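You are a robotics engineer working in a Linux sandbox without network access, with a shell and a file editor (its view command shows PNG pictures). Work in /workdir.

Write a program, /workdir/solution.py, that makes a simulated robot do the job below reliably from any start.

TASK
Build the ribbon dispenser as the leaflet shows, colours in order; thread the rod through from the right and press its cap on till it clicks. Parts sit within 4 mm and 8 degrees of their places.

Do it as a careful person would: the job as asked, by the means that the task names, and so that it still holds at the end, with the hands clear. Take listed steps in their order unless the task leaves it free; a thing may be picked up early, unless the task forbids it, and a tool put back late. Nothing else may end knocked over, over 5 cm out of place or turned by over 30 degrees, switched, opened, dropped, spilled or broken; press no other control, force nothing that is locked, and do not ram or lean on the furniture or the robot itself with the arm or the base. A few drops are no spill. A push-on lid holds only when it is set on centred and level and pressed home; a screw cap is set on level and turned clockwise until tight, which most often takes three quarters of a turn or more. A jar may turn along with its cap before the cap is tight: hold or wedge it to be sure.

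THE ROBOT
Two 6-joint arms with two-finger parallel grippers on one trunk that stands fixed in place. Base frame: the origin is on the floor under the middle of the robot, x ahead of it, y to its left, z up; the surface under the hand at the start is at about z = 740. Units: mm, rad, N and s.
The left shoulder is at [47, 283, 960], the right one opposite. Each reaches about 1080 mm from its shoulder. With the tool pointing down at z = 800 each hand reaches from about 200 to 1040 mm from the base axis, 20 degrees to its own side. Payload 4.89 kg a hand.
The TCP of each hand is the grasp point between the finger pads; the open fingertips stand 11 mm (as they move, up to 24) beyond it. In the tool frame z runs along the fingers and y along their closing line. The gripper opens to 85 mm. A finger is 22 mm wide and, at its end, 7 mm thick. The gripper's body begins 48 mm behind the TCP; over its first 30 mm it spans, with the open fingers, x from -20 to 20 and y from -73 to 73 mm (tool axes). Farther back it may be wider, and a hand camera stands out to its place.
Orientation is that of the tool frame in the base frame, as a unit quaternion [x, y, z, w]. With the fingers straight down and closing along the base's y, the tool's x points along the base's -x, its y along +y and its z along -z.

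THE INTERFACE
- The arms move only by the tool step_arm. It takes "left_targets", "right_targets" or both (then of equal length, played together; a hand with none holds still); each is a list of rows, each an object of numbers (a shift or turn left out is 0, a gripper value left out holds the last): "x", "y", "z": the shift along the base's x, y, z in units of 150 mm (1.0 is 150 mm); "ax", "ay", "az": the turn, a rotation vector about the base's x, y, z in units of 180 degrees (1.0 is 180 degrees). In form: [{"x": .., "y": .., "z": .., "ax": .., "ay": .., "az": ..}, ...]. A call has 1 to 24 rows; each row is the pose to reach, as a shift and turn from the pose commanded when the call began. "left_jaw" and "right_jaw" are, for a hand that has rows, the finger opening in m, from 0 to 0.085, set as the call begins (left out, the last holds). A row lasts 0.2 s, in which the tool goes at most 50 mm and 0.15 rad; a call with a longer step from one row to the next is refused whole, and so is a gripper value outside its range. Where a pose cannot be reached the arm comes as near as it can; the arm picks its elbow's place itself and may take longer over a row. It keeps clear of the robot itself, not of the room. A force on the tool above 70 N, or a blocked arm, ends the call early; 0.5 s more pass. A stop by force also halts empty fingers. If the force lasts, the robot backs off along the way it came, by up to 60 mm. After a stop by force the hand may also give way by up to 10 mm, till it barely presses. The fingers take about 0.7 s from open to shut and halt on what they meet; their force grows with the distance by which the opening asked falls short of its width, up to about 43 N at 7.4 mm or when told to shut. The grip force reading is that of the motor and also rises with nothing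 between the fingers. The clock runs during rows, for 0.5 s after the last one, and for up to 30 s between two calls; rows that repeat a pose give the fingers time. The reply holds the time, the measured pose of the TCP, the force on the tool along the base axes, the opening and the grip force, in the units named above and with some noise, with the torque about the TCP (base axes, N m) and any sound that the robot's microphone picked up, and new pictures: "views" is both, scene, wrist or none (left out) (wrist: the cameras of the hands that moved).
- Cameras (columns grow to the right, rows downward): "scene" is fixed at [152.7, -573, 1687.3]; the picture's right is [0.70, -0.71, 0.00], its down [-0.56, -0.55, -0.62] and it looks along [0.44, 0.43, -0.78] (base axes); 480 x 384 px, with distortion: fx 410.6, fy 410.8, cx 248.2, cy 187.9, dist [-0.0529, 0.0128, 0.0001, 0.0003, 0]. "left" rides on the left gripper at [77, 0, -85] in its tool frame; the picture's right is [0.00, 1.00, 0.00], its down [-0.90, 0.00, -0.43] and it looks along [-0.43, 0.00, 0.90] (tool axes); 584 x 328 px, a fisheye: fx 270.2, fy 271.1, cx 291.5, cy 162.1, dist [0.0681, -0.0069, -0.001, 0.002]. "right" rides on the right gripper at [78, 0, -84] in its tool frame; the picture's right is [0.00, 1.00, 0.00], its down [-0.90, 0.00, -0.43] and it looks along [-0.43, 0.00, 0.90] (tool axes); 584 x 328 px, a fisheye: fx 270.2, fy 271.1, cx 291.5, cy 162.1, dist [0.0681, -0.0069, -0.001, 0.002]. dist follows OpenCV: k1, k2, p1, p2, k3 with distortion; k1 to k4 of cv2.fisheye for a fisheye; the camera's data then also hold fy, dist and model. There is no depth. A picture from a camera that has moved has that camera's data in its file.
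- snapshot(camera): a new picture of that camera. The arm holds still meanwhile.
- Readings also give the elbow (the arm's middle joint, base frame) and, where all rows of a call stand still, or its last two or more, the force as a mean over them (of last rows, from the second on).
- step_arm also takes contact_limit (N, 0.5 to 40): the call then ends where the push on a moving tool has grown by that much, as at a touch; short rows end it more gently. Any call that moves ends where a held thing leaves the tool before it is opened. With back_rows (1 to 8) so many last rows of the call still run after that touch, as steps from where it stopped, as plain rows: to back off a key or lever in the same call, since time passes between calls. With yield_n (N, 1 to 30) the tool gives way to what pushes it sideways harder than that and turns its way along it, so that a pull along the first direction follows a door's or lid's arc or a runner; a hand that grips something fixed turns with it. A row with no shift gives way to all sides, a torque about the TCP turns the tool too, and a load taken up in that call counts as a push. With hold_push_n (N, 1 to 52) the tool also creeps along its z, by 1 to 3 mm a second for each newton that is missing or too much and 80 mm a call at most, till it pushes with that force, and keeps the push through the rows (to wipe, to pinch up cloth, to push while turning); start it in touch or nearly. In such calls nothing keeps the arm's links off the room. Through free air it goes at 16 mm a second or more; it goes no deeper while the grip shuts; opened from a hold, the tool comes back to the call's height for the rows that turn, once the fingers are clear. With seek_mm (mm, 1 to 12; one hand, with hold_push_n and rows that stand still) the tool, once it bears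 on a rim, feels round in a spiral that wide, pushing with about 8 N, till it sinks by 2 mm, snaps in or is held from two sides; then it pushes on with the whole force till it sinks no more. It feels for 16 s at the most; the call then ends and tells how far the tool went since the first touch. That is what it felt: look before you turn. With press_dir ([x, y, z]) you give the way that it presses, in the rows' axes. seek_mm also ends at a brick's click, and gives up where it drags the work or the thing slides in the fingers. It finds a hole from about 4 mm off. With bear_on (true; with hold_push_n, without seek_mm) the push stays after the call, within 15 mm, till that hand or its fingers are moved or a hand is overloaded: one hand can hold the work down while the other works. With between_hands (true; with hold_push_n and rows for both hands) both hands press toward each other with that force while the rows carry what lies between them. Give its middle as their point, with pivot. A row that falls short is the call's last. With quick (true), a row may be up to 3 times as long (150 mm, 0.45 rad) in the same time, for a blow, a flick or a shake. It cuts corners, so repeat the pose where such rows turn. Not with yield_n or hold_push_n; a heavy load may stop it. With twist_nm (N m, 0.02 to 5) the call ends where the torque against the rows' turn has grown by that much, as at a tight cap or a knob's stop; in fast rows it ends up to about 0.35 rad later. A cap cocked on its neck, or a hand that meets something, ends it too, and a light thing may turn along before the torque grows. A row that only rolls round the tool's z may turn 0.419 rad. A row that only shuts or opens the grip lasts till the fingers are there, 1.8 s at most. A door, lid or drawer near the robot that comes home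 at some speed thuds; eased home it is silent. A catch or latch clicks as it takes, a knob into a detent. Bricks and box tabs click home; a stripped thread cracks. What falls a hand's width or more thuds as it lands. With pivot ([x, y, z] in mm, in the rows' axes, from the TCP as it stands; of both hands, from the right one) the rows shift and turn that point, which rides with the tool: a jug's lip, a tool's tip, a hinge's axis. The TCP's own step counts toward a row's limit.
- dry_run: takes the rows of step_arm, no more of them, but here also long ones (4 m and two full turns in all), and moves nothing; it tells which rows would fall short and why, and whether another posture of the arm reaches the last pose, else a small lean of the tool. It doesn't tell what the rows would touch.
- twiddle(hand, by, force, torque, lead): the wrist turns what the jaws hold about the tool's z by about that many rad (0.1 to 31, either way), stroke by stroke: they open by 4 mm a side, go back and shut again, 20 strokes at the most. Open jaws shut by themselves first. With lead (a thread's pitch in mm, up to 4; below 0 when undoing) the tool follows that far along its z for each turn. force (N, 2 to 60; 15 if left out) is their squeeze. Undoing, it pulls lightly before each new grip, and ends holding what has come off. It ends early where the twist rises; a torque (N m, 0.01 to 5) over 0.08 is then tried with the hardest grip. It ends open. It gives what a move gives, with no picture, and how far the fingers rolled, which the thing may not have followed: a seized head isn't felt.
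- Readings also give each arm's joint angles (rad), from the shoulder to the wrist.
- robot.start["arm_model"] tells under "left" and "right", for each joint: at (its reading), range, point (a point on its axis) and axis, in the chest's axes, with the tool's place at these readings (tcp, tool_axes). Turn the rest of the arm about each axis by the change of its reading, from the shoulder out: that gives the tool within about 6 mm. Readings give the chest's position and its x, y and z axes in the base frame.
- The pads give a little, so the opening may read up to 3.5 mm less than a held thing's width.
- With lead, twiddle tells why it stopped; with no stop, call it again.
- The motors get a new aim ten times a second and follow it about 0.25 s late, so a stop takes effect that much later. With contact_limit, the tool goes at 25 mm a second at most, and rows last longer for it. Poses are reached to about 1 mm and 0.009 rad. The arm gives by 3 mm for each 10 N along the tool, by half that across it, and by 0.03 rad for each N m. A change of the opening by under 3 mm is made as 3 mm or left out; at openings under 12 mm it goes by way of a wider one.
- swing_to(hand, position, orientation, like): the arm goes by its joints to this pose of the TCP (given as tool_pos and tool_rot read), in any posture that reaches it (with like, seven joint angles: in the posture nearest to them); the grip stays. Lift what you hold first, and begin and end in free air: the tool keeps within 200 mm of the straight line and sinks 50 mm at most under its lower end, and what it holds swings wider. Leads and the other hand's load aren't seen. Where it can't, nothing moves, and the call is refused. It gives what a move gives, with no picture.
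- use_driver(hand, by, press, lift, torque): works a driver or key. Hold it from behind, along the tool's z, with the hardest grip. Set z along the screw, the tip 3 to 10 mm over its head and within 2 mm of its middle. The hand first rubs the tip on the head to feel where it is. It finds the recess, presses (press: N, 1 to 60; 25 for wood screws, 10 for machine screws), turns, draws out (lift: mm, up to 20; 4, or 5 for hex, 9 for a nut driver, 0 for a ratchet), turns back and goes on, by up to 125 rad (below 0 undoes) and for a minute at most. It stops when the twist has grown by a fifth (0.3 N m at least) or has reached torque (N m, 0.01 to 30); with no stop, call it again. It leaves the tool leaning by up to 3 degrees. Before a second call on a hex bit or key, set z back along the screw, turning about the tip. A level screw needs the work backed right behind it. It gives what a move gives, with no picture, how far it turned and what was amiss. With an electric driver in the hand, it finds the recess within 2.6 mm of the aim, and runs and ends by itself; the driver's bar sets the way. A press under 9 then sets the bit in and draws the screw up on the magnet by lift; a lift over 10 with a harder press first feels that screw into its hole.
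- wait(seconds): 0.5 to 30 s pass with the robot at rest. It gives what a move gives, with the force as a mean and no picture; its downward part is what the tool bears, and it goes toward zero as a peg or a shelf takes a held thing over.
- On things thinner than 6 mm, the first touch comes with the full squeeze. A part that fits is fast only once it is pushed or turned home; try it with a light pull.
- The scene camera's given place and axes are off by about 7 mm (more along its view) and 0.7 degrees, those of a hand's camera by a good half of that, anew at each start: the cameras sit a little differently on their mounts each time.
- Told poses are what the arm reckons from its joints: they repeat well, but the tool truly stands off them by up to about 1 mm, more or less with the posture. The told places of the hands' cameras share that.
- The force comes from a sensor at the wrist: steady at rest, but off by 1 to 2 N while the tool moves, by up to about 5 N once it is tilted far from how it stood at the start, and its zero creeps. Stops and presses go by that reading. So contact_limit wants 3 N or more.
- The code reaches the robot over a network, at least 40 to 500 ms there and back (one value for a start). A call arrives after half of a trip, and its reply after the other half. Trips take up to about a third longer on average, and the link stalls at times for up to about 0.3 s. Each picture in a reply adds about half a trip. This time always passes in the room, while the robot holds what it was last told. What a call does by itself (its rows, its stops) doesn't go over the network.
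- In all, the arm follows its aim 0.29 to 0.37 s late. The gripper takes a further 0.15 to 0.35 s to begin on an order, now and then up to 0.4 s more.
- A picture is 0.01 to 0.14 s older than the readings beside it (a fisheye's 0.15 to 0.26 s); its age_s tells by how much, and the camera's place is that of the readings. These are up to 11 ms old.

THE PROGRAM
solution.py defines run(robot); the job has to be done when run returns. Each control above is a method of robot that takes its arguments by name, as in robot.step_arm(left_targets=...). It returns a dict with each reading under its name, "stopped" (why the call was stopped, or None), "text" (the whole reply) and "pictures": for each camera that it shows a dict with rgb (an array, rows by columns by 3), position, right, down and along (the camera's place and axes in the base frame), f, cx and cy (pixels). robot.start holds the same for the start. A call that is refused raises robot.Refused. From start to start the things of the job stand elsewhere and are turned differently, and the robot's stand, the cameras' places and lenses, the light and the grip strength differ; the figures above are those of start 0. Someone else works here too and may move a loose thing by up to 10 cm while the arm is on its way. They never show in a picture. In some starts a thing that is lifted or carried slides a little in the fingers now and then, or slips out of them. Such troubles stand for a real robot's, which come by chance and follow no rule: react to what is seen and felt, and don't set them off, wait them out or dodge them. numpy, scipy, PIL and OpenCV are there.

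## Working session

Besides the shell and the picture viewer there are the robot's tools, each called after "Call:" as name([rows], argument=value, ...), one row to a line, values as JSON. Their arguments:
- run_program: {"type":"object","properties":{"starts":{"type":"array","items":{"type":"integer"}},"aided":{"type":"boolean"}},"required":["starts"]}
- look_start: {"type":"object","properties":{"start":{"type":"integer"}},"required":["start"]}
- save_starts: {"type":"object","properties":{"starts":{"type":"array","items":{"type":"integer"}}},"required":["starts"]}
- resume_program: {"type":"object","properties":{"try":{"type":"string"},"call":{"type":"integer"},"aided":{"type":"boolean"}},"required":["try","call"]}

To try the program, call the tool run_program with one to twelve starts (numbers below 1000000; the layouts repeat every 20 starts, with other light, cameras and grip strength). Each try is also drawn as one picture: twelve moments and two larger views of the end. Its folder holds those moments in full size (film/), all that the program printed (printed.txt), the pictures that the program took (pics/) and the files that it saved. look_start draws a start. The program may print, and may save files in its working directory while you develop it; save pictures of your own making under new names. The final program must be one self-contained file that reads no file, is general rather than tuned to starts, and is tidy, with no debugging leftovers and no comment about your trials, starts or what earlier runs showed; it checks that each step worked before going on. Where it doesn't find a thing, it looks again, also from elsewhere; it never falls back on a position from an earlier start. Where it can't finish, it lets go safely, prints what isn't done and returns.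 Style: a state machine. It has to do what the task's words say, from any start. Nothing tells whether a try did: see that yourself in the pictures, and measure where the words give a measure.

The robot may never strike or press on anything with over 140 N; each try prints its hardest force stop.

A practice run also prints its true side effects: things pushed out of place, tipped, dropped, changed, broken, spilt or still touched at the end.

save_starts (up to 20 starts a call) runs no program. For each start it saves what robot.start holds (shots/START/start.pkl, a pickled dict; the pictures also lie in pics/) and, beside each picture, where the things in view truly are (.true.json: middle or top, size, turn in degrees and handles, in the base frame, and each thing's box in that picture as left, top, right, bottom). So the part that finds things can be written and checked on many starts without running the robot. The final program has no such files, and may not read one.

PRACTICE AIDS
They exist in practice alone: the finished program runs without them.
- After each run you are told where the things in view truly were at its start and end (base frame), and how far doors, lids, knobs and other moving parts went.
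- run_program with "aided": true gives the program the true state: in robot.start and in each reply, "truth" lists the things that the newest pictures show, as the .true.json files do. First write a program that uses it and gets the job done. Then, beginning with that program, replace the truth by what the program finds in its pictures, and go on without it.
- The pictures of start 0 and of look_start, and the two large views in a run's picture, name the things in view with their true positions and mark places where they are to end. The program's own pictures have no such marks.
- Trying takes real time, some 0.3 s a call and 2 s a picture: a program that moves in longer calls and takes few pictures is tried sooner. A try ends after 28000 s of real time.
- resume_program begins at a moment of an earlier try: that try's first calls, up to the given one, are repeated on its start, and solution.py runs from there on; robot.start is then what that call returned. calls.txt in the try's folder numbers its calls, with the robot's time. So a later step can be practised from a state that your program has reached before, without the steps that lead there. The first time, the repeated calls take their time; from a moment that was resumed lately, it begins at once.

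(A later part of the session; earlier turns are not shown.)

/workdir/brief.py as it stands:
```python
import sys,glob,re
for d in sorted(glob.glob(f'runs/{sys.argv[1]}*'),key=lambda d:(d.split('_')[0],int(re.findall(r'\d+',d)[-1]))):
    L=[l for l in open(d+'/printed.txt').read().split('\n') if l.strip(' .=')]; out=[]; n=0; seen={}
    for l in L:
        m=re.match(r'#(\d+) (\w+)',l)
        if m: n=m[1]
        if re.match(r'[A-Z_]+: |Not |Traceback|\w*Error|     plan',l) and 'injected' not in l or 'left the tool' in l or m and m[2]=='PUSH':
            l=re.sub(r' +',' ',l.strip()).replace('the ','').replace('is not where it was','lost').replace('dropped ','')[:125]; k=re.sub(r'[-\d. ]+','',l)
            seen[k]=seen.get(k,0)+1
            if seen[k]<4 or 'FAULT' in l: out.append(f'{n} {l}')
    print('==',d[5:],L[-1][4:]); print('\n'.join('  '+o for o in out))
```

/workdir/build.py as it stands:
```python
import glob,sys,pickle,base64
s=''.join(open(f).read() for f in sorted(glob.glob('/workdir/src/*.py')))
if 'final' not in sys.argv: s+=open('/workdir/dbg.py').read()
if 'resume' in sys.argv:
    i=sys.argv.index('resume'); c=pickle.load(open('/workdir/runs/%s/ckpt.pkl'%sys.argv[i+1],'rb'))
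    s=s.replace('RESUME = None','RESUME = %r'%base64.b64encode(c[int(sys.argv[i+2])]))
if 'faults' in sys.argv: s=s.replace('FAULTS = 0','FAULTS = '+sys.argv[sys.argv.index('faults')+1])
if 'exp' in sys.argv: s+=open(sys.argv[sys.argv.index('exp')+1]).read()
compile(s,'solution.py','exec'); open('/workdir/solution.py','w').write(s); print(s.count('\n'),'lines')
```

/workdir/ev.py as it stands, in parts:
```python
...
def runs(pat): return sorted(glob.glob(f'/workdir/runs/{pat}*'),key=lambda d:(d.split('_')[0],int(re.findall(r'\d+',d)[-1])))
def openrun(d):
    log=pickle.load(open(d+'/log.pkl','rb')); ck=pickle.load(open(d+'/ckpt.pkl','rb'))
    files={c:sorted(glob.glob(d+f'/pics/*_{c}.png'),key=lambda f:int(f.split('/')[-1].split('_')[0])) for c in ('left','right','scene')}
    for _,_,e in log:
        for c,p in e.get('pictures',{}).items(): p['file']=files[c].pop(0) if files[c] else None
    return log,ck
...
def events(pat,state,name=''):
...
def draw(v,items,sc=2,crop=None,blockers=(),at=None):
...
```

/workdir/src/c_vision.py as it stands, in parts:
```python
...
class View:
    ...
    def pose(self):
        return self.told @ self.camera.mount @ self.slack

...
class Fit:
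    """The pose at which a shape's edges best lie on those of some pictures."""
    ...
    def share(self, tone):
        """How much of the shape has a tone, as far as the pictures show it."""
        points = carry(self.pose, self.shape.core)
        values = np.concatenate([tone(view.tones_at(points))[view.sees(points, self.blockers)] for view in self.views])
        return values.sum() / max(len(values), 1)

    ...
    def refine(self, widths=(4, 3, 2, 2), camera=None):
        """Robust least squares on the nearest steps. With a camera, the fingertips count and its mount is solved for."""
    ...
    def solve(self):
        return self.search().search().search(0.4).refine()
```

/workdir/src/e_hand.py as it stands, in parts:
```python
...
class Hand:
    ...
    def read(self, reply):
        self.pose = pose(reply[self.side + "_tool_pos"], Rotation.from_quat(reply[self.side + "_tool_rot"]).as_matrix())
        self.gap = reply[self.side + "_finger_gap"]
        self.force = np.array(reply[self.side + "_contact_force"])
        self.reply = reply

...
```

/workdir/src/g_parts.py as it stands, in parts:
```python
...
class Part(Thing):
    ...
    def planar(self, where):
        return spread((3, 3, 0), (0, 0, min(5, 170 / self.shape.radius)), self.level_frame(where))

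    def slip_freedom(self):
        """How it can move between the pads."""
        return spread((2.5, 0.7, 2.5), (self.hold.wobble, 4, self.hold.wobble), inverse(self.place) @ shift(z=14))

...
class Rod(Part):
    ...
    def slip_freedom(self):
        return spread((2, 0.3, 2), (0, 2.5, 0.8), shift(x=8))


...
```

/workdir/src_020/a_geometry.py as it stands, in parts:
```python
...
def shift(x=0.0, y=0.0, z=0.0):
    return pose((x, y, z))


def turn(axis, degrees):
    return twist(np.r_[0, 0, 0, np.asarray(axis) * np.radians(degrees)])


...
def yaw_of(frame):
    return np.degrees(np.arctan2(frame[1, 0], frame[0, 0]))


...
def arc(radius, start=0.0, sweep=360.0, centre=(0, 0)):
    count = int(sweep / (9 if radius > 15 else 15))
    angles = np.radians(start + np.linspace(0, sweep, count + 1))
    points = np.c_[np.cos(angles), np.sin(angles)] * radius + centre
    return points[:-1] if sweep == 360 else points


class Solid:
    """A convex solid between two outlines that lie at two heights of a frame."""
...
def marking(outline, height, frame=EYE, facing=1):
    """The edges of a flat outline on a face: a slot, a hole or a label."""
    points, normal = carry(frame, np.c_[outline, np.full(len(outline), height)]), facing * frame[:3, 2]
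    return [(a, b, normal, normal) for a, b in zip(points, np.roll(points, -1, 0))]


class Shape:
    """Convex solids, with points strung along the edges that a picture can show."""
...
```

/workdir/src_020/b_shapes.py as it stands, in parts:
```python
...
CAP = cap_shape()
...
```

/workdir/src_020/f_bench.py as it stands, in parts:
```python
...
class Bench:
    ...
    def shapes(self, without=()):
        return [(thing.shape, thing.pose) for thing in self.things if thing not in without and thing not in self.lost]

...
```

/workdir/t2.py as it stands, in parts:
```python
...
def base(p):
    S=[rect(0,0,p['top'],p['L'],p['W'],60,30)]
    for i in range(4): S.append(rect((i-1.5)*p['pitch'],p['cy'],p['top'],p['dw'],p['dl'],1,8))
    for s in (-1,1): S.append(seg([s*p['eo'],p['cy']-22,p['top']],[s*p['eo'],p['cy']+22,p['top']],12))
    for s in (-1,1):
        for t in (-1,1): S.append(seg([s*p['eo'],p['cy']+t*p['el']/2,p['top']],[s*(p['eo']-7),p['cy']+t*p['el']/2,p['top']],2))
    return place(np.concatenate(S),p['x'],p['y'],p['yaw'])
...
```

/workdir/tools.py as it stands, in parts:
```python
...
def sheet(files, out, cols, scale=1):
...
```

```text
                                                                                                                                                                                                                                                                                                                                                                                                                                                                                                                                                                                                                                                                                                                                                                                                                                                                                                                                                                                                                                                                                                                                                                                                                                                                        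                                                                                                                                                                                                                                                                                                                                                                                                                                                                                                                                                                                                                                                                                                                                                                                                                                                                                                                                                                                                                                                                                                                                                                                                                                                                          .

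start 46: the program ran to its end; ended at 1038 s after 424 calls; force stops 0; side effects: none; picture: runs/021_start46/film.png
truly, at the start (base frame, mm): dispenser base middle [563.0, 50.0, 758.0], turned 150.0 degrees; end plate middle [633.0, 469.0, 776.0], turned -98.0 degrees; end plate middle [624.0, 408.0, 776.0], turned -98.0 degrees; plywood divider middle [712.0, 458.0, 773.0], turned -98.0 degrees; plywood divider middle [704.0, 404.0, 773.0], turned -98.0 degrees; plywood divider middle [697.0, 351.0, 773.0], turned -98.0 degrees; plywood divider middle [690.0, 297.0, 773.0], turned -98.0 degrees; taped ribbon roll middle [661.0, -375.0, 752.0], turned -132.0 degrees; taped ribbon roll middle [580.0, -150.0, 766.0], turned -94.0 degrees; taped ribbon roll middle [745.0, -267.0, 759.0], turned 147.0 degrees; taped ribbon roll middle [574.0, -240.0, 766.0], turned -94.0 degrees; taped ribbon roll middle [738.0, 5.0, 752.0], turned 103.0 degrees; headed rod middle [490.0, -190.0, 768.0], turned -97.0 degrees; ribbon guide middle [419.0, 276.0, 753.0], turned -102.0 degrees; rod cap middle [569.0, 371.0, 764.0], turned 93.0 degrees; divider board middle [617.0, 389.0, 747.0], turned -98.0 degrees
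truly, at the end (base frame, mm): dispenser base middle [604.0, 56.0, 758.0], turned -90.0 degrees; end plate middle [613.0, 138.0, 784.0], turned -90.0 degrees; end plate middle [612.0, -26.0, 784.0], turned -90.0 degrees; plywood divider middle [612.0, 8.0, 781.0], turned -90.0 degrees; plywood divider middle [612.0, 40.0, 781.0], turned -90.0 degrees; taped ribbon roll middle [612.0, 120.0, 790.0], turned 0.0 degrees; taped ribbon roll middle [612.0, 87.0, 790.0], turned -1.0 degrees; taped ribbon roll middle [613.0, 57.0, 790.0], turned -180.0 degrees; taped ribbon roll middle [613.0, 24.0, 790.0], turned 0.0 degrees; taped ribbon roll middle [612.0, -7.0, 790.0], turned -180.0 degrees; headed rod middle [612.0, 53.0, 789.0], turned -139.0 degrees; ribbon guide middle [562.0, 56.0, 775.0], turned -90.0 degrees; rod cap middle [612.0, 153.0, 789.0], turned 180.0 degrees; satin petal box middle [460.0, -605.0, 755.0], turned -91.0 degrees; hair clip box middle [560.0, -605.0, 756.0], turned -90.0 degrees; shipping label middle [665.0, -650.0, 815.0], turned -90.0 degrees
t.
END calls 424 real 1035 cpu 106 clock 1037.5
                                                                                                                                                                                                                                                                                                                                                                                                                                                                                                                                                                                                                                                                                                                                                                                                                                                                                                                                                                                                                                                                                                                                                                                                                                                                                                            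                                                                                                                                                                                                                                                                                                                                                                                                                                                                                                                                                                                                                                                                                                                                                                                                                                                                                                                                                                                                                                                                                                                                                                                                                                      .

start 51: the program ran to its end; ended at 1396 s after 524 calls; force stops 0; side effects: none; picture: runs/021_start51/film.png
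truly, at the start (base frame, mm): dispenser base middle [718.0, -2.0, 758.0], turned 89.0 degrees; end plate middle [677.0, 350.0, 776.0], turned -93.0 degrees; end plate middle [674.0, 289.0, 776.0], turned -93.0 degrees; plywood divider middle [757.0, 346.0, 773.0], turned -93.0 degrees; plywood divider middle [754.0, 292.0, 773.0], turned -93.0 degrees; plywood divider middle [751.0, 238.0, 773.0], turned -93.0 degrees; plywood divider middle [748.0, 184.0, 773.0], turned -93.0 degrees; taped ribbon roll middle [662.0, -494.0, 752.0], turned -45.0 degrees; taped ribbon roll middle [660.0, -286.0, 766.0], turned -104.0 degrees; taped ribbon roll middle [746.0, -389.0, 766.0], turned -6.0 degrees; taped ribbon roll middle [638.0, -373.0, 766.0], turned -104.0 degrees; taped ribbon roll middle [558.0, -64.0, 752.0], turned -4.0 degrees; headed rod middle [564.0, -310.0, 768.0], turned -106.0 degrees; ribbon guide middle [549.0, 326.0, 767.0], turned 84.0 degrees; rod cap middle [655.0, 258.0, 764.0], turned 52.0 degrees; divider board middle [668.0, 269.0, 747.0], turned -93.0 degrees
truly, at the end (base frame, mm): dispenser base middle [686.0, 6.0, 758.0], turned -90.0 degrees; end plate middle [694.0, 88.0, 784.0], turned -90.0 degrees; end plate middle [693.0, -76.0, 784.0], turned -90.0 degrees; plywood divider middle [693.0, -42.0, 781.0], turned -90.0 degrees; plywood divider middle [694.0, -10.0, 781.0], turned -90.0 degrees; taped ribbon roll middle [694.0, 70.0, 790.0], turned 179.0 degrees; taped ribbon roll middle [694.0, 38.0, 790.0], turned 0.0 degrees; taped ribbon roll middle [693.0, 7.0, 790.0], turned 0.0 degrees; taped ribbon roll middle [692.0, -26.0, 790.0], turned 180.0 degrees; taped ribbon roll middle [693.0, -57.0, 790.0], turned 0.0 degrees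; headed rod middle [694.0, 3.0, 789.0], turned -179.0 degrees; ribbon guide middle [644.0, 6.0, 775.0], turned 90.0 degrees; rod cap middle [694.0, 103.0, 789.0], turned 180.0 degrees; ribbon board middle [663.0, -333.0, 755.0], turned -104.0 degrees; satin petal box middle [560.0, -705.0, 755.0], turned -91.0 degrees; hair clip box middle [660.0, -705.0, 756.0], turned -90.0 degrees
t.
END calls 524 real 1222 cpu 125 clock 1396.0
                                                                                                                                                                                                                                                                                                                                                                                                                                                                                                                                                                                                                                                                                                                                                                                                                                                                                                                                                                                                                                                                                                                                                                                                                                                                                                                                                                                                                                                                                                                                                                                                                                                                                                                                                                                                                                                                                                                                                                                                                                            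                                                                                                                                                                                                                                                                                                                                                                                                                                                                                                      .

start 52: the program ran to its end; ended at 1348 s after 545 calls; force stops 0; side effects: none; picture: runs/021_start52/film.png
truly, at the start (base frame, mm): dispenser base middle [629.0, -96.0, 758.0], turned -76.0 degrees; end plate middle [606.0, 245.0, 776.0], turned -89.0 degrees; end plate middle [607.0, 184.0, 776.0], turned -89.0 degrees; plywood divider middle [686.0, 245.0, 773.0], turned -89.0 degrees; plywood divider middle [687.0, 191.0, 773.0], turned -89.0 degrees; plywood divider middle [687.0, 137.0, 773.0], turned -89.0 degrees; plywood divider middle [688.0, 83.0, 773.0], turned -89.0 degrees; taped ribbon roll middle [413.0, -467.0, 752.0], turned -138.0 degrees; taped ribbon roll middle [550.0, -350.0, 766.0], turned -32.0 degrees; taped ribbon roll middle [659.0, -583.0, 752.0], turned -61.0 degrees; taped ribbon roll middle [627.0, -457.0, 766.0], turned -52.0 degrees; taped ribbon roll middle [640.0, -265.0, 760.0], turned 98.0 degrees; headed rod middle [478.0, -405.0, 768.0], turned -93.0 degrees; ribbon guide middle [431.0, 160.0, 748.0], turned -101.0 degrees; rod cap middle [550.0, 196.0, 764.0], turned -126.0 degrees; divider board middle [602.0, 164.0, 747.0], turned -89.0 degrees
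truly, at the end (base frame, mm): dispenser base middle [571.0, -80.0, 758.0], turned -90.0 degrees; end plate middle [579.0, 1.0, 784.0], turned 90.0 degrees; end plate middle [578.0, -162.0, 784.0], turned -90.0 degrees; plywood divider middle [579.0, -129.0, 781.0], turned -90.0 degrees; plywood divider middle [579.0, -97.0, 781.0], turned -90.0 degrees; taped ribbon roll middle [579.0, -16.0, 790.0], turned 0.0 degrees; taped ribbon roll middle [579.0, -48.0, 790.0], turned 0.0 degrees; taped ribbon roll middle [579.0, -80.0, 790.0], turned 180.0 degrees; taped ribbon roll middle [578.0, -112.0, 790.0], turned 180.0 degrees; taped ribbon roll middle [578.0, -144.0, 790.0], turned 180.0 degrees; headed rod middle [579.0, -83.0, 789.0], turned 0.0 degrees; ribbon guide middle [529.0, -80.0, 775.0], turned -90.0 degrees; rod cap middle [579.0, 16.0, 789.0], turned 0.0 degrees; ribbon board middle [580.0, -404.0, 755.0], turned -90.0 degrees; satin petal box middle [460.0, -805.0, 755.0], turned -91.0 degrees; hair clip box middle [560.0, -805.0, 756.0], turned -90.0 degrees
t.
END calls 545 real 1253 cpu 161 clock 1348.0
                                                                                                                                                                                                                                                                                                                                                                                                                                                                                                                                                                                                                                                                                                                                                                                                                                                                                                                                                                                                                                                                                                                                                                                                                                                                                                          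                                                                                                                                                                                                                                                                                                                                                                                                                                                                                                                                                                                                                                                                                                                                                                                                                                                                                                                                                                                                                                                                                                                                                                                                                                        .
```

```bash
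cd /workdir; python brief.py 021_start4[013]; grep -v "^     f" runs/021_start43/printed.txt | cut -c1-170 | head -80
```

```text
== 021_start40 calls 109 real 363 cpu 79 clock 285.9
  38 FAULT: end plate carry row 2 of 12 at [622. 221. 819.] base [-280. -69. 79.] up [-0. -0. 1.]
  55 plan: hold 32 left merit -10 up [1. 0. 0.] spot None
  63 LINE_UP: no place for right camera
  66 LINE_UP: no place for right camera
  69 LINE_UP: no place for right camera
  104 Not done: end plate, end plate, divider, divider, divider, divider, white roll, green roll, red roll, yellow roll, purple rol
== 021_start41 calls 585 real 1755 cpu 311 clock 1510.6
  31 plan: hold 1 left merit 25 up [0. 0. 1.] spot None
  31 TAKE: base lost
  48 plan: hold 1 left merit 20 up [0. 0. 1.] spot None
  70 FAULT: end plate lift row 0 of 1 at [740. 265. 790.] base [-308. 96. 50.] up [-0. 0. 1.]
  76 LINE_UP: left arm did not get through (fell short)
  103 FAULT: end plate line_up row 2 of 7 at [652. 38. 840.] base [-82. 8. 100.] up [-0. 0. 1.]
  130 FAULT: divider line_up row 5 of 7 at [652. 5. 815.] base [-49. 8. 75.] up [-0. -0. 1.]
  223 FAULT: white roll carry row 22 of 26 at [ 654. -234. 830.] base [190. 10. 90.] up [-0. -0. 1.]
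  395 FAULT: rod carry row 1 of 3 at [ 601. -281. 793.] base [237. -43. 53.] up [-0. -0. 1.]
  440 plan: hold 2 left merit 4 up [-0. 0. -1.] spot [730. 195. 765.]
  440 TAKE: cap lost
  457 plan: hold 2 left merit 4 up [-0. 0. -1.] spot [730. 195. 765.]
  457 TAKE: cap lost
  474 plan: hold 2 left merit 4 up [-0. 0. -1.] spot [730. 195. 765.]
  474 TAKE: cap lost
  581 Not done: cap, guide
== 021_start43 calls 482 real 1820 cpu 687 clock 1655.0
  74 FAULT: end plate lift row 0 of 1 at [775. 283. 790.] base [-371. 136. 50.] up [-0. -0. 1.]
  79 #80 stopped in row 8 (left hand): held thing left tool; commanded pose is now measured one []
  79 CARRY: end plate slipped out of fingers
  102 LINE_UP: base lost
  131 TAKE: divider board lost
  154 FAULT: divider carry row 1 of 5 at [ 696. -157. 809.] base [-77. 165. 69.] up [0. 0. 1.]
  160 SEARCH: divider is nowhere on table
  254 FAULT: divider carry row 6 of 9 at [ 622. -203. 848.] base [-56. 81. 108.] up [-0. -0. 1.]
  283 LOCATE: divider lost
  309 LOCATE: divider lost
  318 SEARCH: divider is nowhere on table
  390 LOCATE: divider lost
  425 SEARCH: divider is nowhere on table
  480 Not done: divider, divider, divider, white roll, green roll, red roll, yellow roll, purple roll, rod, cap, guide
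#0 SURVEY 
#25 LOCATE base
#31 TAKE base
#36 MOVE_BASE base
#43 LOCATE base
#49 LOCATE end plate
#49 TAKE end plate
#54 LIFT end plate
#56 CARRY end plate
#57 LINE_UP end plate
#62 LOWER end plate
     rub short 7.7 F [-0.1 -0.8 -0.6] 
#65 RELEASE end plate
#67 VERIFY end plate
#69 LOCATE end plate
#69 TAKE end plate
#74 LIFT end plate
FAULT: dropped end plate lift row 0 of 1 at [775. 283. 790.] base [-371.  136.   50.] up [-0. -0.  1.]
LIFT: injected slip
#77 RECOVER end plate
#79 CARRY end plate
   #80 stopped in row 8 (left hand): the held thing left the tool; the commanded pose is now the measured one []
CARRY: the end plate slipped out of the fingers
#80 RECOVER end plate
   #81 None ['heard: thud']
#82 SEARCH end plate
#88 LOCATE end plate
#94 TAKE end plate
#99 LIFT end plate
#101 CARRY end plate
#102 LINE_UP end plate
LINE_UP: the base is not where it was
#105 RECOVER end plate
#107 SEARCH end plate
#119 CARRY end plate
#121 LINE_UP end plate
#126 LOWER end plate
#127 RELEASE end plate
#129 VERIFY end plate
#131 LOCATE divider
#131 TAKE divider
TAKE: the divider board is not where it was
#133 RECOVER divider
#135 SEARCH divider
#147 LOCATE divider
#147 TAKE divider
#152 LIFT divider
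#154 CARRY divider
FAULT: dropped divider carry row 1 of 5 at [ 696. -157.  809.] base [-77. 165.  69.] up [0. 0. 1.]
CARRY: injected slip
#158 RECOVER divider
#160 SEARCH divider
SEARCH: the divider is nowhere on the table
#214 RECOVER divider
#216 SEARCH divider
#222 LOCATE divider
#228 TAKE divider
#233 LIFT divider
#235 CARRY divider
#237 LINE_UP divider
#242 LOWER divider
#243 RELEASE divider
#245 VERIFY divider
#247 LOCATE divider
#247 TAKE divider
#252 LIFT divider
#254 CARRY divider
FAULT: dropped divider carry row 6 of 9 at [ 622. -203.  848.] base [-56.  81. 108.] up [-0. -0.  1.]
CARRY: injected slip
#258 RECOVER divider
#260 SEARCH divider
#283 LOCATE divider
LOCATE: the divider is not where it was
#290 RECOVER divider
#292 SEARCH divider
#309 LOCATE divider
LOCATE: the divider is not where it was
#316 RECOVER divider
#318 SEARCH divider
SEARCH: the divider is nowhere on the table
```

View /workdir/runs/021_start43/film.png

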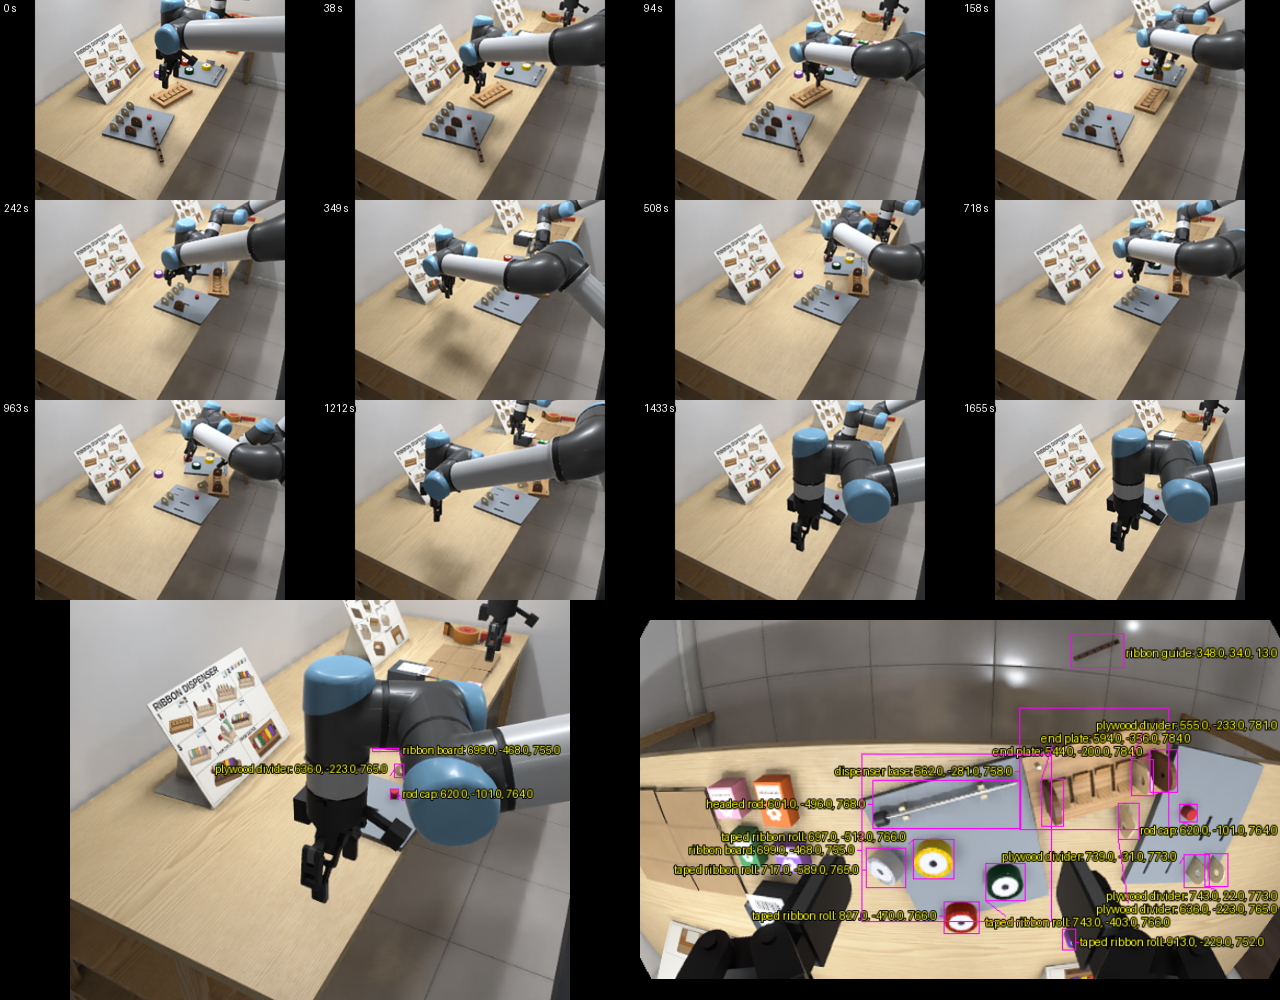

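```bash
cd /workdir && grep -n -A48 "LOCATE cap" runs/021_start41/printed.txt | head -75 | cut -c1-160; sed -n '/#76 /,/#84/p;/#70 LIFT/,/#76/p' runs/021_start41/printed.txt | cut -c1-160|head -30
```

```text
306:#434 LOCATE cap
307-     f156 #440 cap v3 sc 0.85 n150 d[-0.2, -0.6, 0.3] r[0.0, 0.0, 0.0] err [0.8, 0.4, 0.3] tilt 180
308-     f157 #440 cap v3 sc 0.53 n151 d[2.1, 0.2, -0.4] r[0.0, 0.0, 0.0] err [5.1, 7.2, 13.6] tilt 180
309-     f158 #440 cap v3 sc 0.02 n163 d[-1.0, 0.3, -0.0] r[0.0, 0.0, 0.0] err [28.0, 107.3, 14.0] tilt 180
310-     f159 #440 cap v3 sc 0.86 n151 d[-0.0, 0.0, 0.0] r[0.0, 0.0, -1.0] err [0.8, 0.4, 0.0] tilt 180
311-#440 TAKE cap
312-     plan: hold 2 left merit 4 up [-0.  0. -1.] spot [730. 195. 765.]
313-     f160 #442 cap v4 sc 0.69 n235 d[-0.3, 1.2, 0.0] r[-0.0, 0.0, 0.9] err [1.2, 1.6, 0.0] tilt 180
314-TAKE: the cap is not where it was
315-#442 RECOVER cap
316-#445 SEARCH cap
317-     f161 #451 cap v3 sc 0.83 n196 d[-0.1, 0.5, 0.6] r[0.0, 0.0, 0.0] err [0.8, 1.0, 0.6] tilt 180
318-     f162 #451 cap v3 sc 0.54 n196 d[1.4, 0.8, -0.1] r[0.0, 0.0, 0.0] err [2.2, 1.3, 13.9] tilt 180
319-     f163 #451 cap v3 sc 0.72 n237 d[0.3, 0.6, -1.2] r[-0.8, -0.8, 3.1] err [0.5, 1.0, 1.2] tilt 180
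320-     f164 #451 cap v3 sc 0.85 n194 d[-0.0, -0.0, 0.0] r[0.0, 0.0, -0.2] err [0.8, 1.0, 0.0] tilt 180
321:#451 LOCATE cap
322-     f165 #457 cap v3 sc 0.80 n194 d[-0.0, -0.0, 1.0] r[0.0, 0.0, 0.0] err [0.7, 1.0, 1.0] tilt 180
323-     f166 #457 cap v3 sc 0.50 n196 d[1.5, -0.1, -0.1] r[0.0, 0.0, 0.0] err [2.3, 0.9, 13.9] tilt 180
324-     f167 #457 cap v3 sc 0.79 n194 d[0.0, 0.0, 0.0] r[0.0, 0.0, 2.2] err [0.8, 1.0, 0.0] tilt 180
325-     f168 #457 cap v3 sc 0.79 n194 d[0.0, 0.0, 0.0] r[0.0, 0.0, -0.1] err [0.8, 1.0, 0.0] tilt 180
326-#457 TAKE cap
327-     plan: hold 2 left merit 4 up [-0.  0. -1.] spot [730. 195. 765.]
328-     f169 #459 cap v4 sc 0.63 n289 d[0.2, 0.1, 0.0] r[-0.0, 0.0, -0.5] err [0.6, 1.1, 0.0] tilt 180
329-TAKE: the cap is not where it was
330-#459 RECOVER cap
331-#462 SEARCH cap
332-     f170 #468 cap v3 sc 0.84 n196 d[-0.0, -0.0, 0.5] r[0.0, 0.0, 0.0] err [0.8, 1.0, 0.5] tilt 180
333-     f171 #468 cap v3 sc 0.50 n200 d[-4.1, -3.6, -0.2] r[0.0, 0.0, 0.0] err [-3.4, -2.6, 13.8] tilt 180
334-     f172 #468 cap v3 sc 0.72 n237 d[0.2, 0.0, -0.9] r[-0.7, -1.3, -5.7] err [0.6, 1.0, 0.9] tilt 180
335-     f173 #468 cap v3 sc 0.83 n196 d[0.0, 0.0, 0.0] r[0.0, 0.0, -1.1] err [0.8, 1.0, 0.0] tilt 180
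336:#468 LOCATE cap
337-     f174 #474 cap v3 sc 0.80 n195 d[-0.1, 0.1, 0.9] r[0.0, 0.0, 0.0] err [0.7, 1.1, 0.9] tilt 180
338-     f175 #474 cap v3 sc 0.50 n196 d[1.5, -0.1, -0.1] r[0.0, 0.0, 0.0] err [2.2, 0.9, 13.9] tilt 180
339-     f176 #474 cap v3 sc 0.79 n194 d[-0.0, 0.1, 0.0] r[0.0, 0.0, 2.0] err [0.7, 1.1, 0.0] tilt 180
340-     f177 #474 cap v3 sc 0.79 n194 d[0.0, 0.0, 0.0] r[0.0, 0.0, 0.6] err [0.7, 1.1, 0.0] tilt 180
341-#474 TAKE cap
342-     plan: hold 2 left merit 4 up [-0.  0. -1.] spot [730. 195. 765.]
343-     f178 #476 cap v4 sc 0.60 n290 d[0.1, 0.0, 0.0] r[0.0, 0.0, 0.6] err [0.6, 1.1, 0.0] tilt 180
344-TAKE: the cap is not where it was
345-#476 RECOVER cap
346-#479 SEARCH cap
347-     f179 #485 cap v3 sc 0.85 n196 d[-0.0, -0.0, 0.6] r[0.0, 0.0, 0.0] err [0.7, 1.1, 0.6] tilt 180
348-     f180 #485 cap v3 sc 0.56 n196 d[1.5, 0.3, -0.0] r[0.0, 0.0, 0.0] err [2.2, 1.4, 14.0] tilt 180
349-     f181 #485 cap v3 sc 0.73 n236 d[0.2, 0.0, -1.2] r[-0.9, -0.7, 2.4] err [0.5, 1.1, 1.2] tilt 180
350-     f182 #485 cap v3 sc 0.83 n196 d[-0.0, 0.0, 0.0] r[0.0, 0.0, -1.8] err [0.7, 1.1, 0.0] tilt 180
351:#485 LOCATE cap
352-     f183 #491 cap v3 sc 0.79 n195 d[-0.1, -0.0, 1.0] r[0.0, 0.0, 0.0] err [0.6, 1.1, 1.0] tilt 180
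353-     f184 #491 cap v3 sc 0.51 n196 d[1.6, -0.1, -0.1] r[0.0, 0.0, 0.0] err [2.2, 1.0, 13.9] tilt 180
354-     f185 #491 cap v3 sc 0.78 n194 d[0.0, 0.0, 0.0] r[0.0, 0.0, 1.6] err [0.7, 1.1, 0.0] tilt 180
355-     f186 #491 cap v3 sc 0.79 n194 d[0.0, 0.0, 0.0] r[0.0, 0.0, 1.0] err [0.6, 1.1, 0.0] tilt 180
356-#491 TAKE cap
357-     plan: hold 2 left merit 4 up [-0.  0. -1.] spot [730. 195. 765.]
358-     f187 #493 cap v4 sc 0.61 n290 d[0.1, 0.1, 0.0] r[0.0, -0.0, 2.0] err [0.5, 1.2, 0.0] tilt 180
359-TAKE: the cap is not where it was
360-#493 RECOVER cap
361-#496 SEARCH cap
362-     f188 #502 cap v3 sc 0.85 n196 d[0.1, -0.1, 0.5] r[0.0, 0.0, 0.0] err [0.8, 1.0, 0.5] tilt 180
363-     f189 #502 cap v3 sc 0.55 n196 d[1.6, 0.1, -0.1] r[0.0, 0.0, 0.0] err [2.3, 1.2, 13.9] tilt 180
364-     f190 #502 cap v3 sc 0.72 n236 d[0.0, -0.1, -0.6] r[-0.7, -0.8, -0.8] err [0.6, 1.0, 0.6] tilt 180
365-     f191 #502 cap v3 sc 0.84 n196 d[0.0, 0.0, 0.0] r[0.0, 0.0, -3.0] err [0.8, 1.0, 0.0] tilt 180
366:#502 LOCATE cap
367-     f192 #508 cap v3 sc 0.79 n194 d[-0.1, 0.1, 1.0] r[0.0, 0.0, 0.0] err [0.7, 1.1, 1.0] tilt 180
368-     f193 #508 cap v3 sc 0.50 n196 d[1.5, -0.1, -0.0] r[0.0, 0.0, 0.0] err [2.3, 0.9, 14.0] tilt 180
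369-     f194 #508 cap v3 sc 0.77 n194 d[-0.0, 0.1, 0.0] r[0.0, 0.0, 1.6] err [0.8, 1.1, 0.0] tilt 180
370-     f195 #508 cap v3 sc 0.78 n194 d[0.0, 0.0, 0.0] r[0.0, 0.0, -0.1] err [0.7, 1.1, 0.0] tilt 180
371-#508 TAKE cap
372-     plan: hold 2 left merit 4 up [-0.  0. -1.] spot [730. 195. 765.]
373-     f196 #510 cap v4 sc 0.61 n290 d[0.2, 0.1, 0.0] r[-0.0, 0.0, 0.9] err [0.6, 1.2, 0.0] tilt 180
374-TAKE: the cap is not where it was
375-#510 RECOVER cap
376-#513 SEARCH cap
377-     f197 #519 cap v3 sc 0.86 n196 d[0.1, -0.0, 0.5] r[0.0, 0.0, 0.0] err [0.8, 1.1, 0.5] tilt 180
378-     f198 #519 cap v3 sc 0.51 n200 d[-4.1, -3.2, -0.2] r[0.0, 0.0, 0.0] err [-3.4, -2.1, 13.8] tilt 180
379-     f199 #519 cap v3 sc 0.73 n236 d[0.1, 0.0, -1.0] r[-0.6, -1.0, -8.7] err [0.6, 1.1, 1.0] tilt 180
380-     f200 #519 cap v3 sc 0.87 n194 d[0.0, 0.0, 0.0] r[0.0, 0.0, -0.1] err [0.8, 1.1, 0.0] tilt 180
#70 LIFT end plate
FAULT: dropped end plate lift row 0 of 1 at [740. 265. 790.] base [-308.   96.   50.] up [-0.  0.  1.]
LIFT: injected slip
#73 RECOVER end plate
#75 CARRY end plate
#76 LINE_UP end plate
#76 LINE_UP end plate
     f20 #79 base v2 sc 0.71 n712 d[0.4, -0.6, 0.0] r[-0.0, -0.0, -0.1] err [0.7, 0.2, 0.0] tilt 0 dyaw -0.1
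     f21 #79 plate v2 sc 0.42 n121 d[-0.5, -0.9, -0.4] r[-5.1, 0.1, 0.1] err [3.1, 0.5, 25.5] tilt 0 dyaw -0.2
     f22 #79 plate v2 sc 0.43 n98 d[-0.6, -0.2, 9.2] r[-4.3, 0.6, 0.5] err [3.3, 0.4, 35.2] tilt 0 dyaw 0.2
LINE_UP: the left arm did not get through (fell short)
#82 RECOVER end plate
#84 CARRY end plate
```

```bash
cd /workdir && python build.py >/dev/null; cat > t41.py <<'E'
from ev import *
out=[]
for run,c,job,views in events('021_start41','TAKE','cap'):
    part=job.cap; v=views[0]
    log,ck=openrun(runs(run)[0])
    T=shift(685,83,750)@turn(Y,180)
    f=Fit([v],CAP,T,part.planar(T)/3,job.shapes([part])).refine(); print(f.score,f.count,f.share(part.tone))
    out.append(draw(v,[(CAP,f.pose)],6,(700,500),job.shapes([part]))); out.append(draw(v,[],1.5)); break
for run,c,job,views in events('021_start40','LINE_UP'):
    print(job.left.pose[:3,:],job.base.pose[:3,3],yaw_of(job.base.pose)); break
sheet(out,'v/a.png',2,1)
E
python t41.py; cat > t42.py <<'E'
# distribution of watch scores per part
import re,glob,numpy as np,collections
R=collections.defaultdict(list)
for d in glob.glob('runs/02*')+glob.glob('runs/019*')+glob.glob('runs/016*'):
    s=open(d+'/printed.txt').read()
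    for m in re.finditer(r'#\d+ LINE_UP (.*)\n((?:     .*\n)+)',s):
        fs=re.findall(r'f\d+ #\d+ (\w+) v2 sc ([\d.]+) n(\d+) d(\[.*?\]) r(\[.*?\]) err (\[.*?\])',m[2])
        fs=[f for f in fs if f[0]!='base']
        if len(fs)==2:
            f=fs[1] if float(fs[1][1])>float(fs[0][1])+.08 else fs[0]
            R[m[1].split()[-1]].append((float(f[1]),round(np.linalg.norm(eval(f[5])),1),round(np.linalg.norm(eval(f[3])),1),d[5:]))
for k,v in R.items():
    v.sort(); print(k,len(v),v[:6],'max err',sorted(v,key=lambda x:-x[1])[:3],'max slide',sorted([x[2] for x in v])[-8:])
E
python t42.py
```

```text
0.3964937081732282 58 0.74016804
[[   0.24    0.94    0.24  563.8 ]
 [   0.67   -0.34    0.67 -163.2 ]
 [   0.71    0.     -0.71  863.3 ]] [591.15 -65.23 740.  ] -109.94074335324339
plate 98 [(0.39, np.float64(36.5), np.float64(7.7), '020_start27'), (0.42, np.float64(25.7), np.float64(1.1), '021_start41'), (0.42, np.float64(37.4), np.float64(6.3), '020_start27'), (0.43, np.float64(40.7), np.float64(9.2), '020_start27'), (0.69, np.float64(0.4), np.float64(0.4), '020_start25'), (0.71, np.float64(1.6), np.float64(1.2), '021_start38')] max err [(0.43, np.float64(40.7), np.float64(9.2), '020_start27'), (0.42, np.float64(37.4), np.float64(6.3), '020_start27'), (0.39, np.float64(36.5), np.float64(7.7), '020_start27')] max slide [np.float64(3.9), np.float64(4.4), np.float64(4.7), np.float64(6.3), np.float64(7.7), np.float64(9.2), np.float64(11.0), np.float64(25.2)]
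divider 170 [(0.67, np.float64(0.9), np.float64(0.7), '020_start25'), (0.7, np.float64(1.9), np.float64(1.9), '016_start16'), (0.73, np.float64(1.1), np.float64(0.6), '016_start18'), (0.73, np.float64(1.1), np.float64(0.8), '020_start30'), (0.74, np.float64(0.1), np.float64(1.1), '016_start0'), (0.74, np.float64(0.3), np.float64(0.7), '019_start23')] max err [(0.84, np.float64(2.4), np.float64(0.6), '020_start31'), (0.7, np.float64(1.9), np.float64(1.9), '016_start16'), (0.77, np.float64(1.9), np.float64(0.9), '020_start36')] max slide [np.float64(2.4), np.float64(4.1), np.float64(8.4), np.float64(8.8), np.float64(11.3), np.float64(12.9), np.float64(13.2), np.float64(18.2)]
roll 183 [(0.56, np.float64(1.4), np.float64(0.9), '016_start9'), (0.56, np.float64(1.5), np.float64(1.2), '020_start29'), (0.57, np.float64(0.5), np.float64(1.8), '019_start8'), (0.58, np.float64(0.4), np.float64(0.8), '016_start18'), (0.58, np.float64(0.6), np.float64(0.9), '021_start46'), (0.58, np.float64(1.0), np.float64(1.9), '016_start0')] max err [(0.68, np.float64(2.3), np.float64(2.5), '016_start16'), (0.58, np.float64(2.0), np.float64(2.0), '016_start16'), (0.7, np.float64(2.0), np.float64(1.8), '020_start34')] max slide [np.float64(2.2), np.float64(2.2), np.float64(2.3), np.float64(2.4), np.float64(2.5), np.float64(2.8), np.float64(3.9), np.float64(5.0)]
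rod 37 [(0.58, np.float64(0.9), np.float64(0.7), '016_start9'), (0.6, np.float64(1.4), np.float64(1.4), '019_start22'), (0.61, np.float64(3.0), np.float64(1.7), '016_start18'), (0.62, np.float64(0.6), np.float64(0.4), '020_start29'), (0.62, np.float64(2.1), np.float64(0.8), '016_start15'), (0.63, np.float64(0.4), np.float64(1.2), '019_start7')] max err [(0.61, np.float64(3.0), np.float64(1.7), '016_start18'), (0.66, np.float64(2.6), np.float64(0.9), '021_start46'), (0.69, np.float64(2.5), np.float64(1.1), '016_start16')] max slide [np.float64(1.4), np.float64(1.4), np.float64(1.5), np.float64(1.7), np.float64(1.9), np.float64(1.9), np.float64(1.9), np.float64(4.3)]
cap 59 [(0.63, np.float64(4.1), np.float64(1.8), '019_start8'), (0.65, np.float64(1.5), np.float64(1.7), '019_start5'), (0.66, np.float64(1.3), np.float64(0.7), '019_start5'), (0.66, np.float64(1.5), np.float64(0.2), '019_start5'), (0.67, np.float64(1.6), np.float64(0.4), '019_start5'), (0.68, np.float64(5.0), np.float64(5.2), '019_start5')] max err [(0.69, np.float64(9.3), np.float64(8.2), '019_start5'), (0.68, np.float64(5.3), np.float64(2.0), '019_start8'), (0.68, np.float64(5.0), np.float64(5.2), '019_start5')] max slide [np.float64(2.4), np.float64(2.4), np.float64(2.9), np.float64(3.0), np.float64(3.8), np.float64(5.1), np.float64(5.2), np.float64(8.2)]
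guide 30 [(0.64, np.float64(1.1), np.float64(1.1), '016_start0'), (0.69, np.float64(0.6), np.float64(2.0), '021_start38'), (0.69, np.float64(0.7), np.float64(3.2), '020_start29'), (0.69, np.float64(1.0), np.float64(0.2), '016_start16'), (0.69, np.float64(1.4), np.float64(0.3), '021_start42'), (0.7, np.float64(0.3), np.float64(8.0), '020_start34')] max err [(0.72, np.float64(1.6), np.float64(5.8), '021_start39'), (0.69, np.float64(1.4), np.float64(0.3), '021_start42'), (0.73, np.float64(1.4), np.float64(1.2), '016_start10')] max slide [np.float64(1.1), np.float64(1.2), np.float64(1.3), np.float64(2.0), np.float64(2.9), np.float64(3.2), np.float64(5.8), np.float64(8.0)]
```

View /workdir/v/a.png

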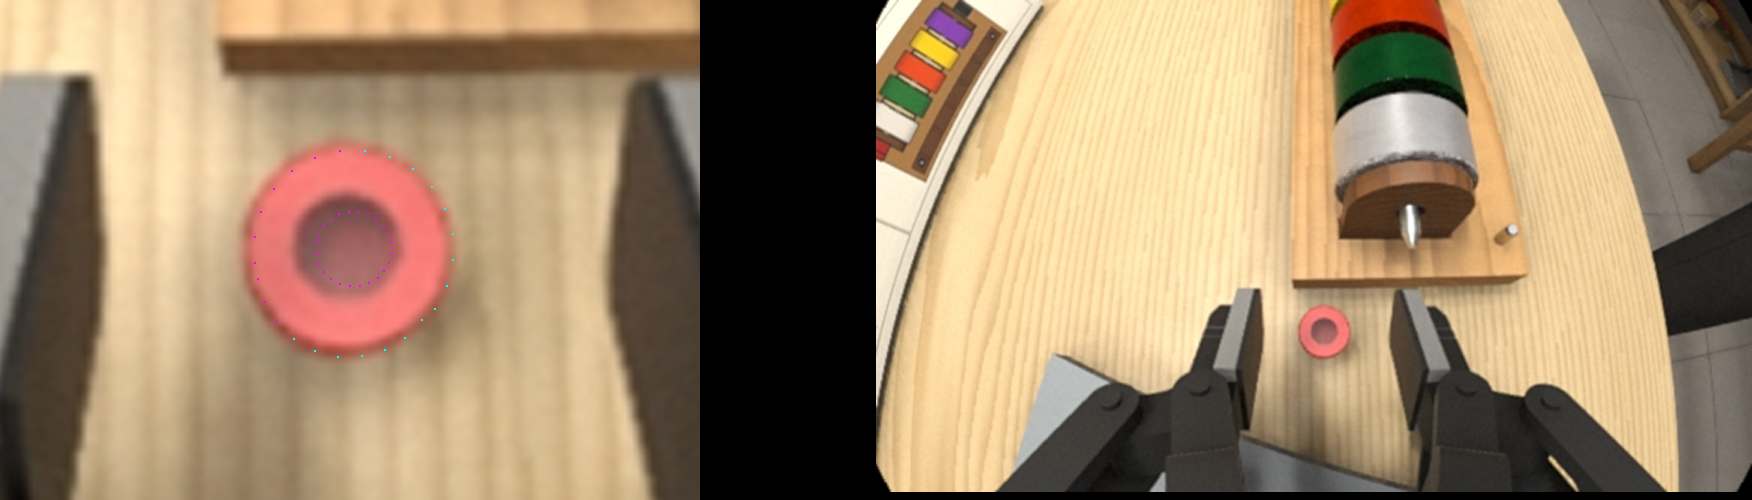

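```bash
cd /workdir && python brief.py '021_start3' | grep -v FAULT; python brief.py '021_start4[2456]' | grep -v FAULT;  python brief.py '021_start5' | grep -v FAULT; grep -c FAULT runs/021*/printed.txt | cut -d: -f2 | xargs; cat > t43.py <<'E'
from ev import *
def cap(r,h): return Shape([Solid(arc(r), -10, 8), Solid(arc(r), 8, 10, top=arc(r-2))], marking(arc(h), -10, facing=-1), 2.0)
S={k:cap(*k) for k in ((10.6,4),(10.6,5.5),(10.9,5.5),(11.1,5.5))}
R={}
for st in ('LOCATE','TAKE','LINE_UP'):
  for pat in ('020','021'):
    for run,c,job,views in events(pat,st,'cap'):
        if not views or run=='021_start41' and c>460: continue
        part=job.cap; ts=[t for v in views for t in v.truth if t['name']=='rod cap']
        if not ts or np.linalg.norm(part.middle-ts[-1]['centre'])>8: continue
        for k,sh in S.items():
            f=Fit(views[:3],sh,part.pose,part.slip_freedom() if st=='LINE_UP' else part.freedom,job.shapes([part]),.2).solve()
            R.setdefault((st,k),[]).append(np.r_[f.score,f.pose[:3,3]-ts[-1]['centre']])
for k,v in R.items(): v=np.array(v); print(k,len(v),'min %.2f'%v[:,0].min(),v.mean(0),v.std(0))
E
python t43.py
```

```text
== 021_start37 calls 417 real 1043 cpu 116 clock 1023.1
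  31 plan: hold 1 left merit 27 up [0. 0. 1.] spot None
== 021_start38 calls 545 real 1268 cpu 144 clock 1336.1
  199 plan: hold 2 right merit 11 up [-0. -0. 1.] spot None
  520 plan: hold 3 left merit 1 up [0. 1. 0.] spot None
== 021_start39 calls 496 real 1166 cpu 117 clock 1182.4
  31 plan: hold 1 left merit 27 up [0. 0. 1.] spot None
== 021_start42 calls 439 real 1112 cpu 131 clock 1165.0
  250 plan: hold 1 right merit 14 up [-0. 0. 1.] spot None
== 021_start44 calls 632 real 1539 cpu 229 clock 1727.4
  90 #91 stopped in row 1 (left hand): held thing left tool; commanded pose is now measured one []
  90 CARRY: divider slipped out of fingers
  147 plan: hold 46 left merit -15 up [ 1. -0. 0.] spot [759. 370. 742.]
  164 plan: hold 32 left merit -8 up [1. 0. 0.] spot None
  209 plan: hold 113 left merit -14 up [ 0.93 -0.33 -0.15] spot [715. 345. 742.]
  227 plan: hold 72 left merit -12 up [ 1. -0. 0.] spot None
== 021_start45 calls 496 real 1158 cpu 113 clock 1154.2
  31 TAKE: base lost
  254 plan: hold 1 right merit 18 up [-0. 0. 1.] spot None
  289 #292 stopped in row 5 (right hand): held thing left tool; commanded pose is now measured one []
  289 CARRY: yellow roll slipped out of fingers
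== 021_start46 calls 424 real 1035 cpu 106 clock 1037.5
  31 plan: hold 1 left merit 27 up [0. 0. 1.] spot None
== 021_start51 calls 524 real 1222 cpu 125 clock 1396.0
  73 plan: hold 116 left merit -9 up [ 0.94 0.34 -0.04] spot [762. 470. 744.]
  90 plan: hold 34 left merit -8 up [ 1. -0. -0.] spot None
== 021_start52 calls 545 real 1253 cpu 161 clock 1348.0
  89 plan: hold 116 left merit -8 up [ 0.98 -0.18 -0.02] spot [860. 181. 744.]
  106 plan: hold 84 left merit -15 up [ 1. -0. -0.] spot None
  210 plan: hold 2 right merit 3 up [-0. 0. 1.] spot None
  324 plan: hold 4 right merit 11 up [-0. -0. 1.] spot [ 755. -405. 752.]
  478 plan: hold 4 right merit 0 up [-0. -1. 0.] spot [630. 145. 754.]
1 6 4 1 5 3 3 7 2 1 5 4
('LOCATE', (10.6, 4)) 22 min 0.69 [ 0.75  0.13 -0.45  0.51] [0.03 0.7  0.56 0.37]
('LOCATE', (10.6, 5.5)) 22 min 0.69 [ 0.75  0.13 -0.45  0.51] [0.04 0.7  0.56 0.37]
('LOCATE', (10.9, 5.5)) 22 min 0.65 [ 0.83  0.19 -0.42  0.02] [0.04 0.69 0.55 0.23]
('LOCATE', (11.1, 5.5)) 22 min 0.59 [ 0.84  0.25 -0.43 -0.28] [0.06 0.67 0.54 0.25]
('TAKE', (10.6, 4)) 23 min 0.41 [ 0.74 -0.04 -0.1  -0.05] [0.12 0.92 0.82 0.18]
('TAKE', (10.6, 5.5)) 23 min 0.60 [ 0.77 -0.05 -0.06 -0.05] [0.07 0.91 0.89 0.18]
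('TAKE', (10.9, 5.5)) 23 min 0.75 [ 0.85  0.08  0.01 -0.17] [0.04 0.96 0.89 0.73]
('TAKE', (11.1, 5.5)) 23 min 0.67 [ 0.81  0.1   0.05 -0.24] [0.07 0.96 0.9  1.05]
('LINE_UP', (10.6, 4)) 19 min 0.87 [ 0.92 -0.04  0.64 -0.49] [0.02 0.37 0.46 0.48]
('LINE_UP', (10.6, 5.5)) 19 min 0.87 [ 0.92 -0.04  0.64 -0.49] [0.02 0.37 0.46 0.48]
('LINE_UP', (10.9, 5.5)) 19 min 0.83 [ 0.91 -0.09  0.4  -1.26] [0.03 0.36 0.44 0.45]
('LINE_UP', (11.1, 5.5)) 19 min 0.84 [ 0.91 -0.14  0.26 -1.74] [0.03 0.36 0.44 0.49]
```

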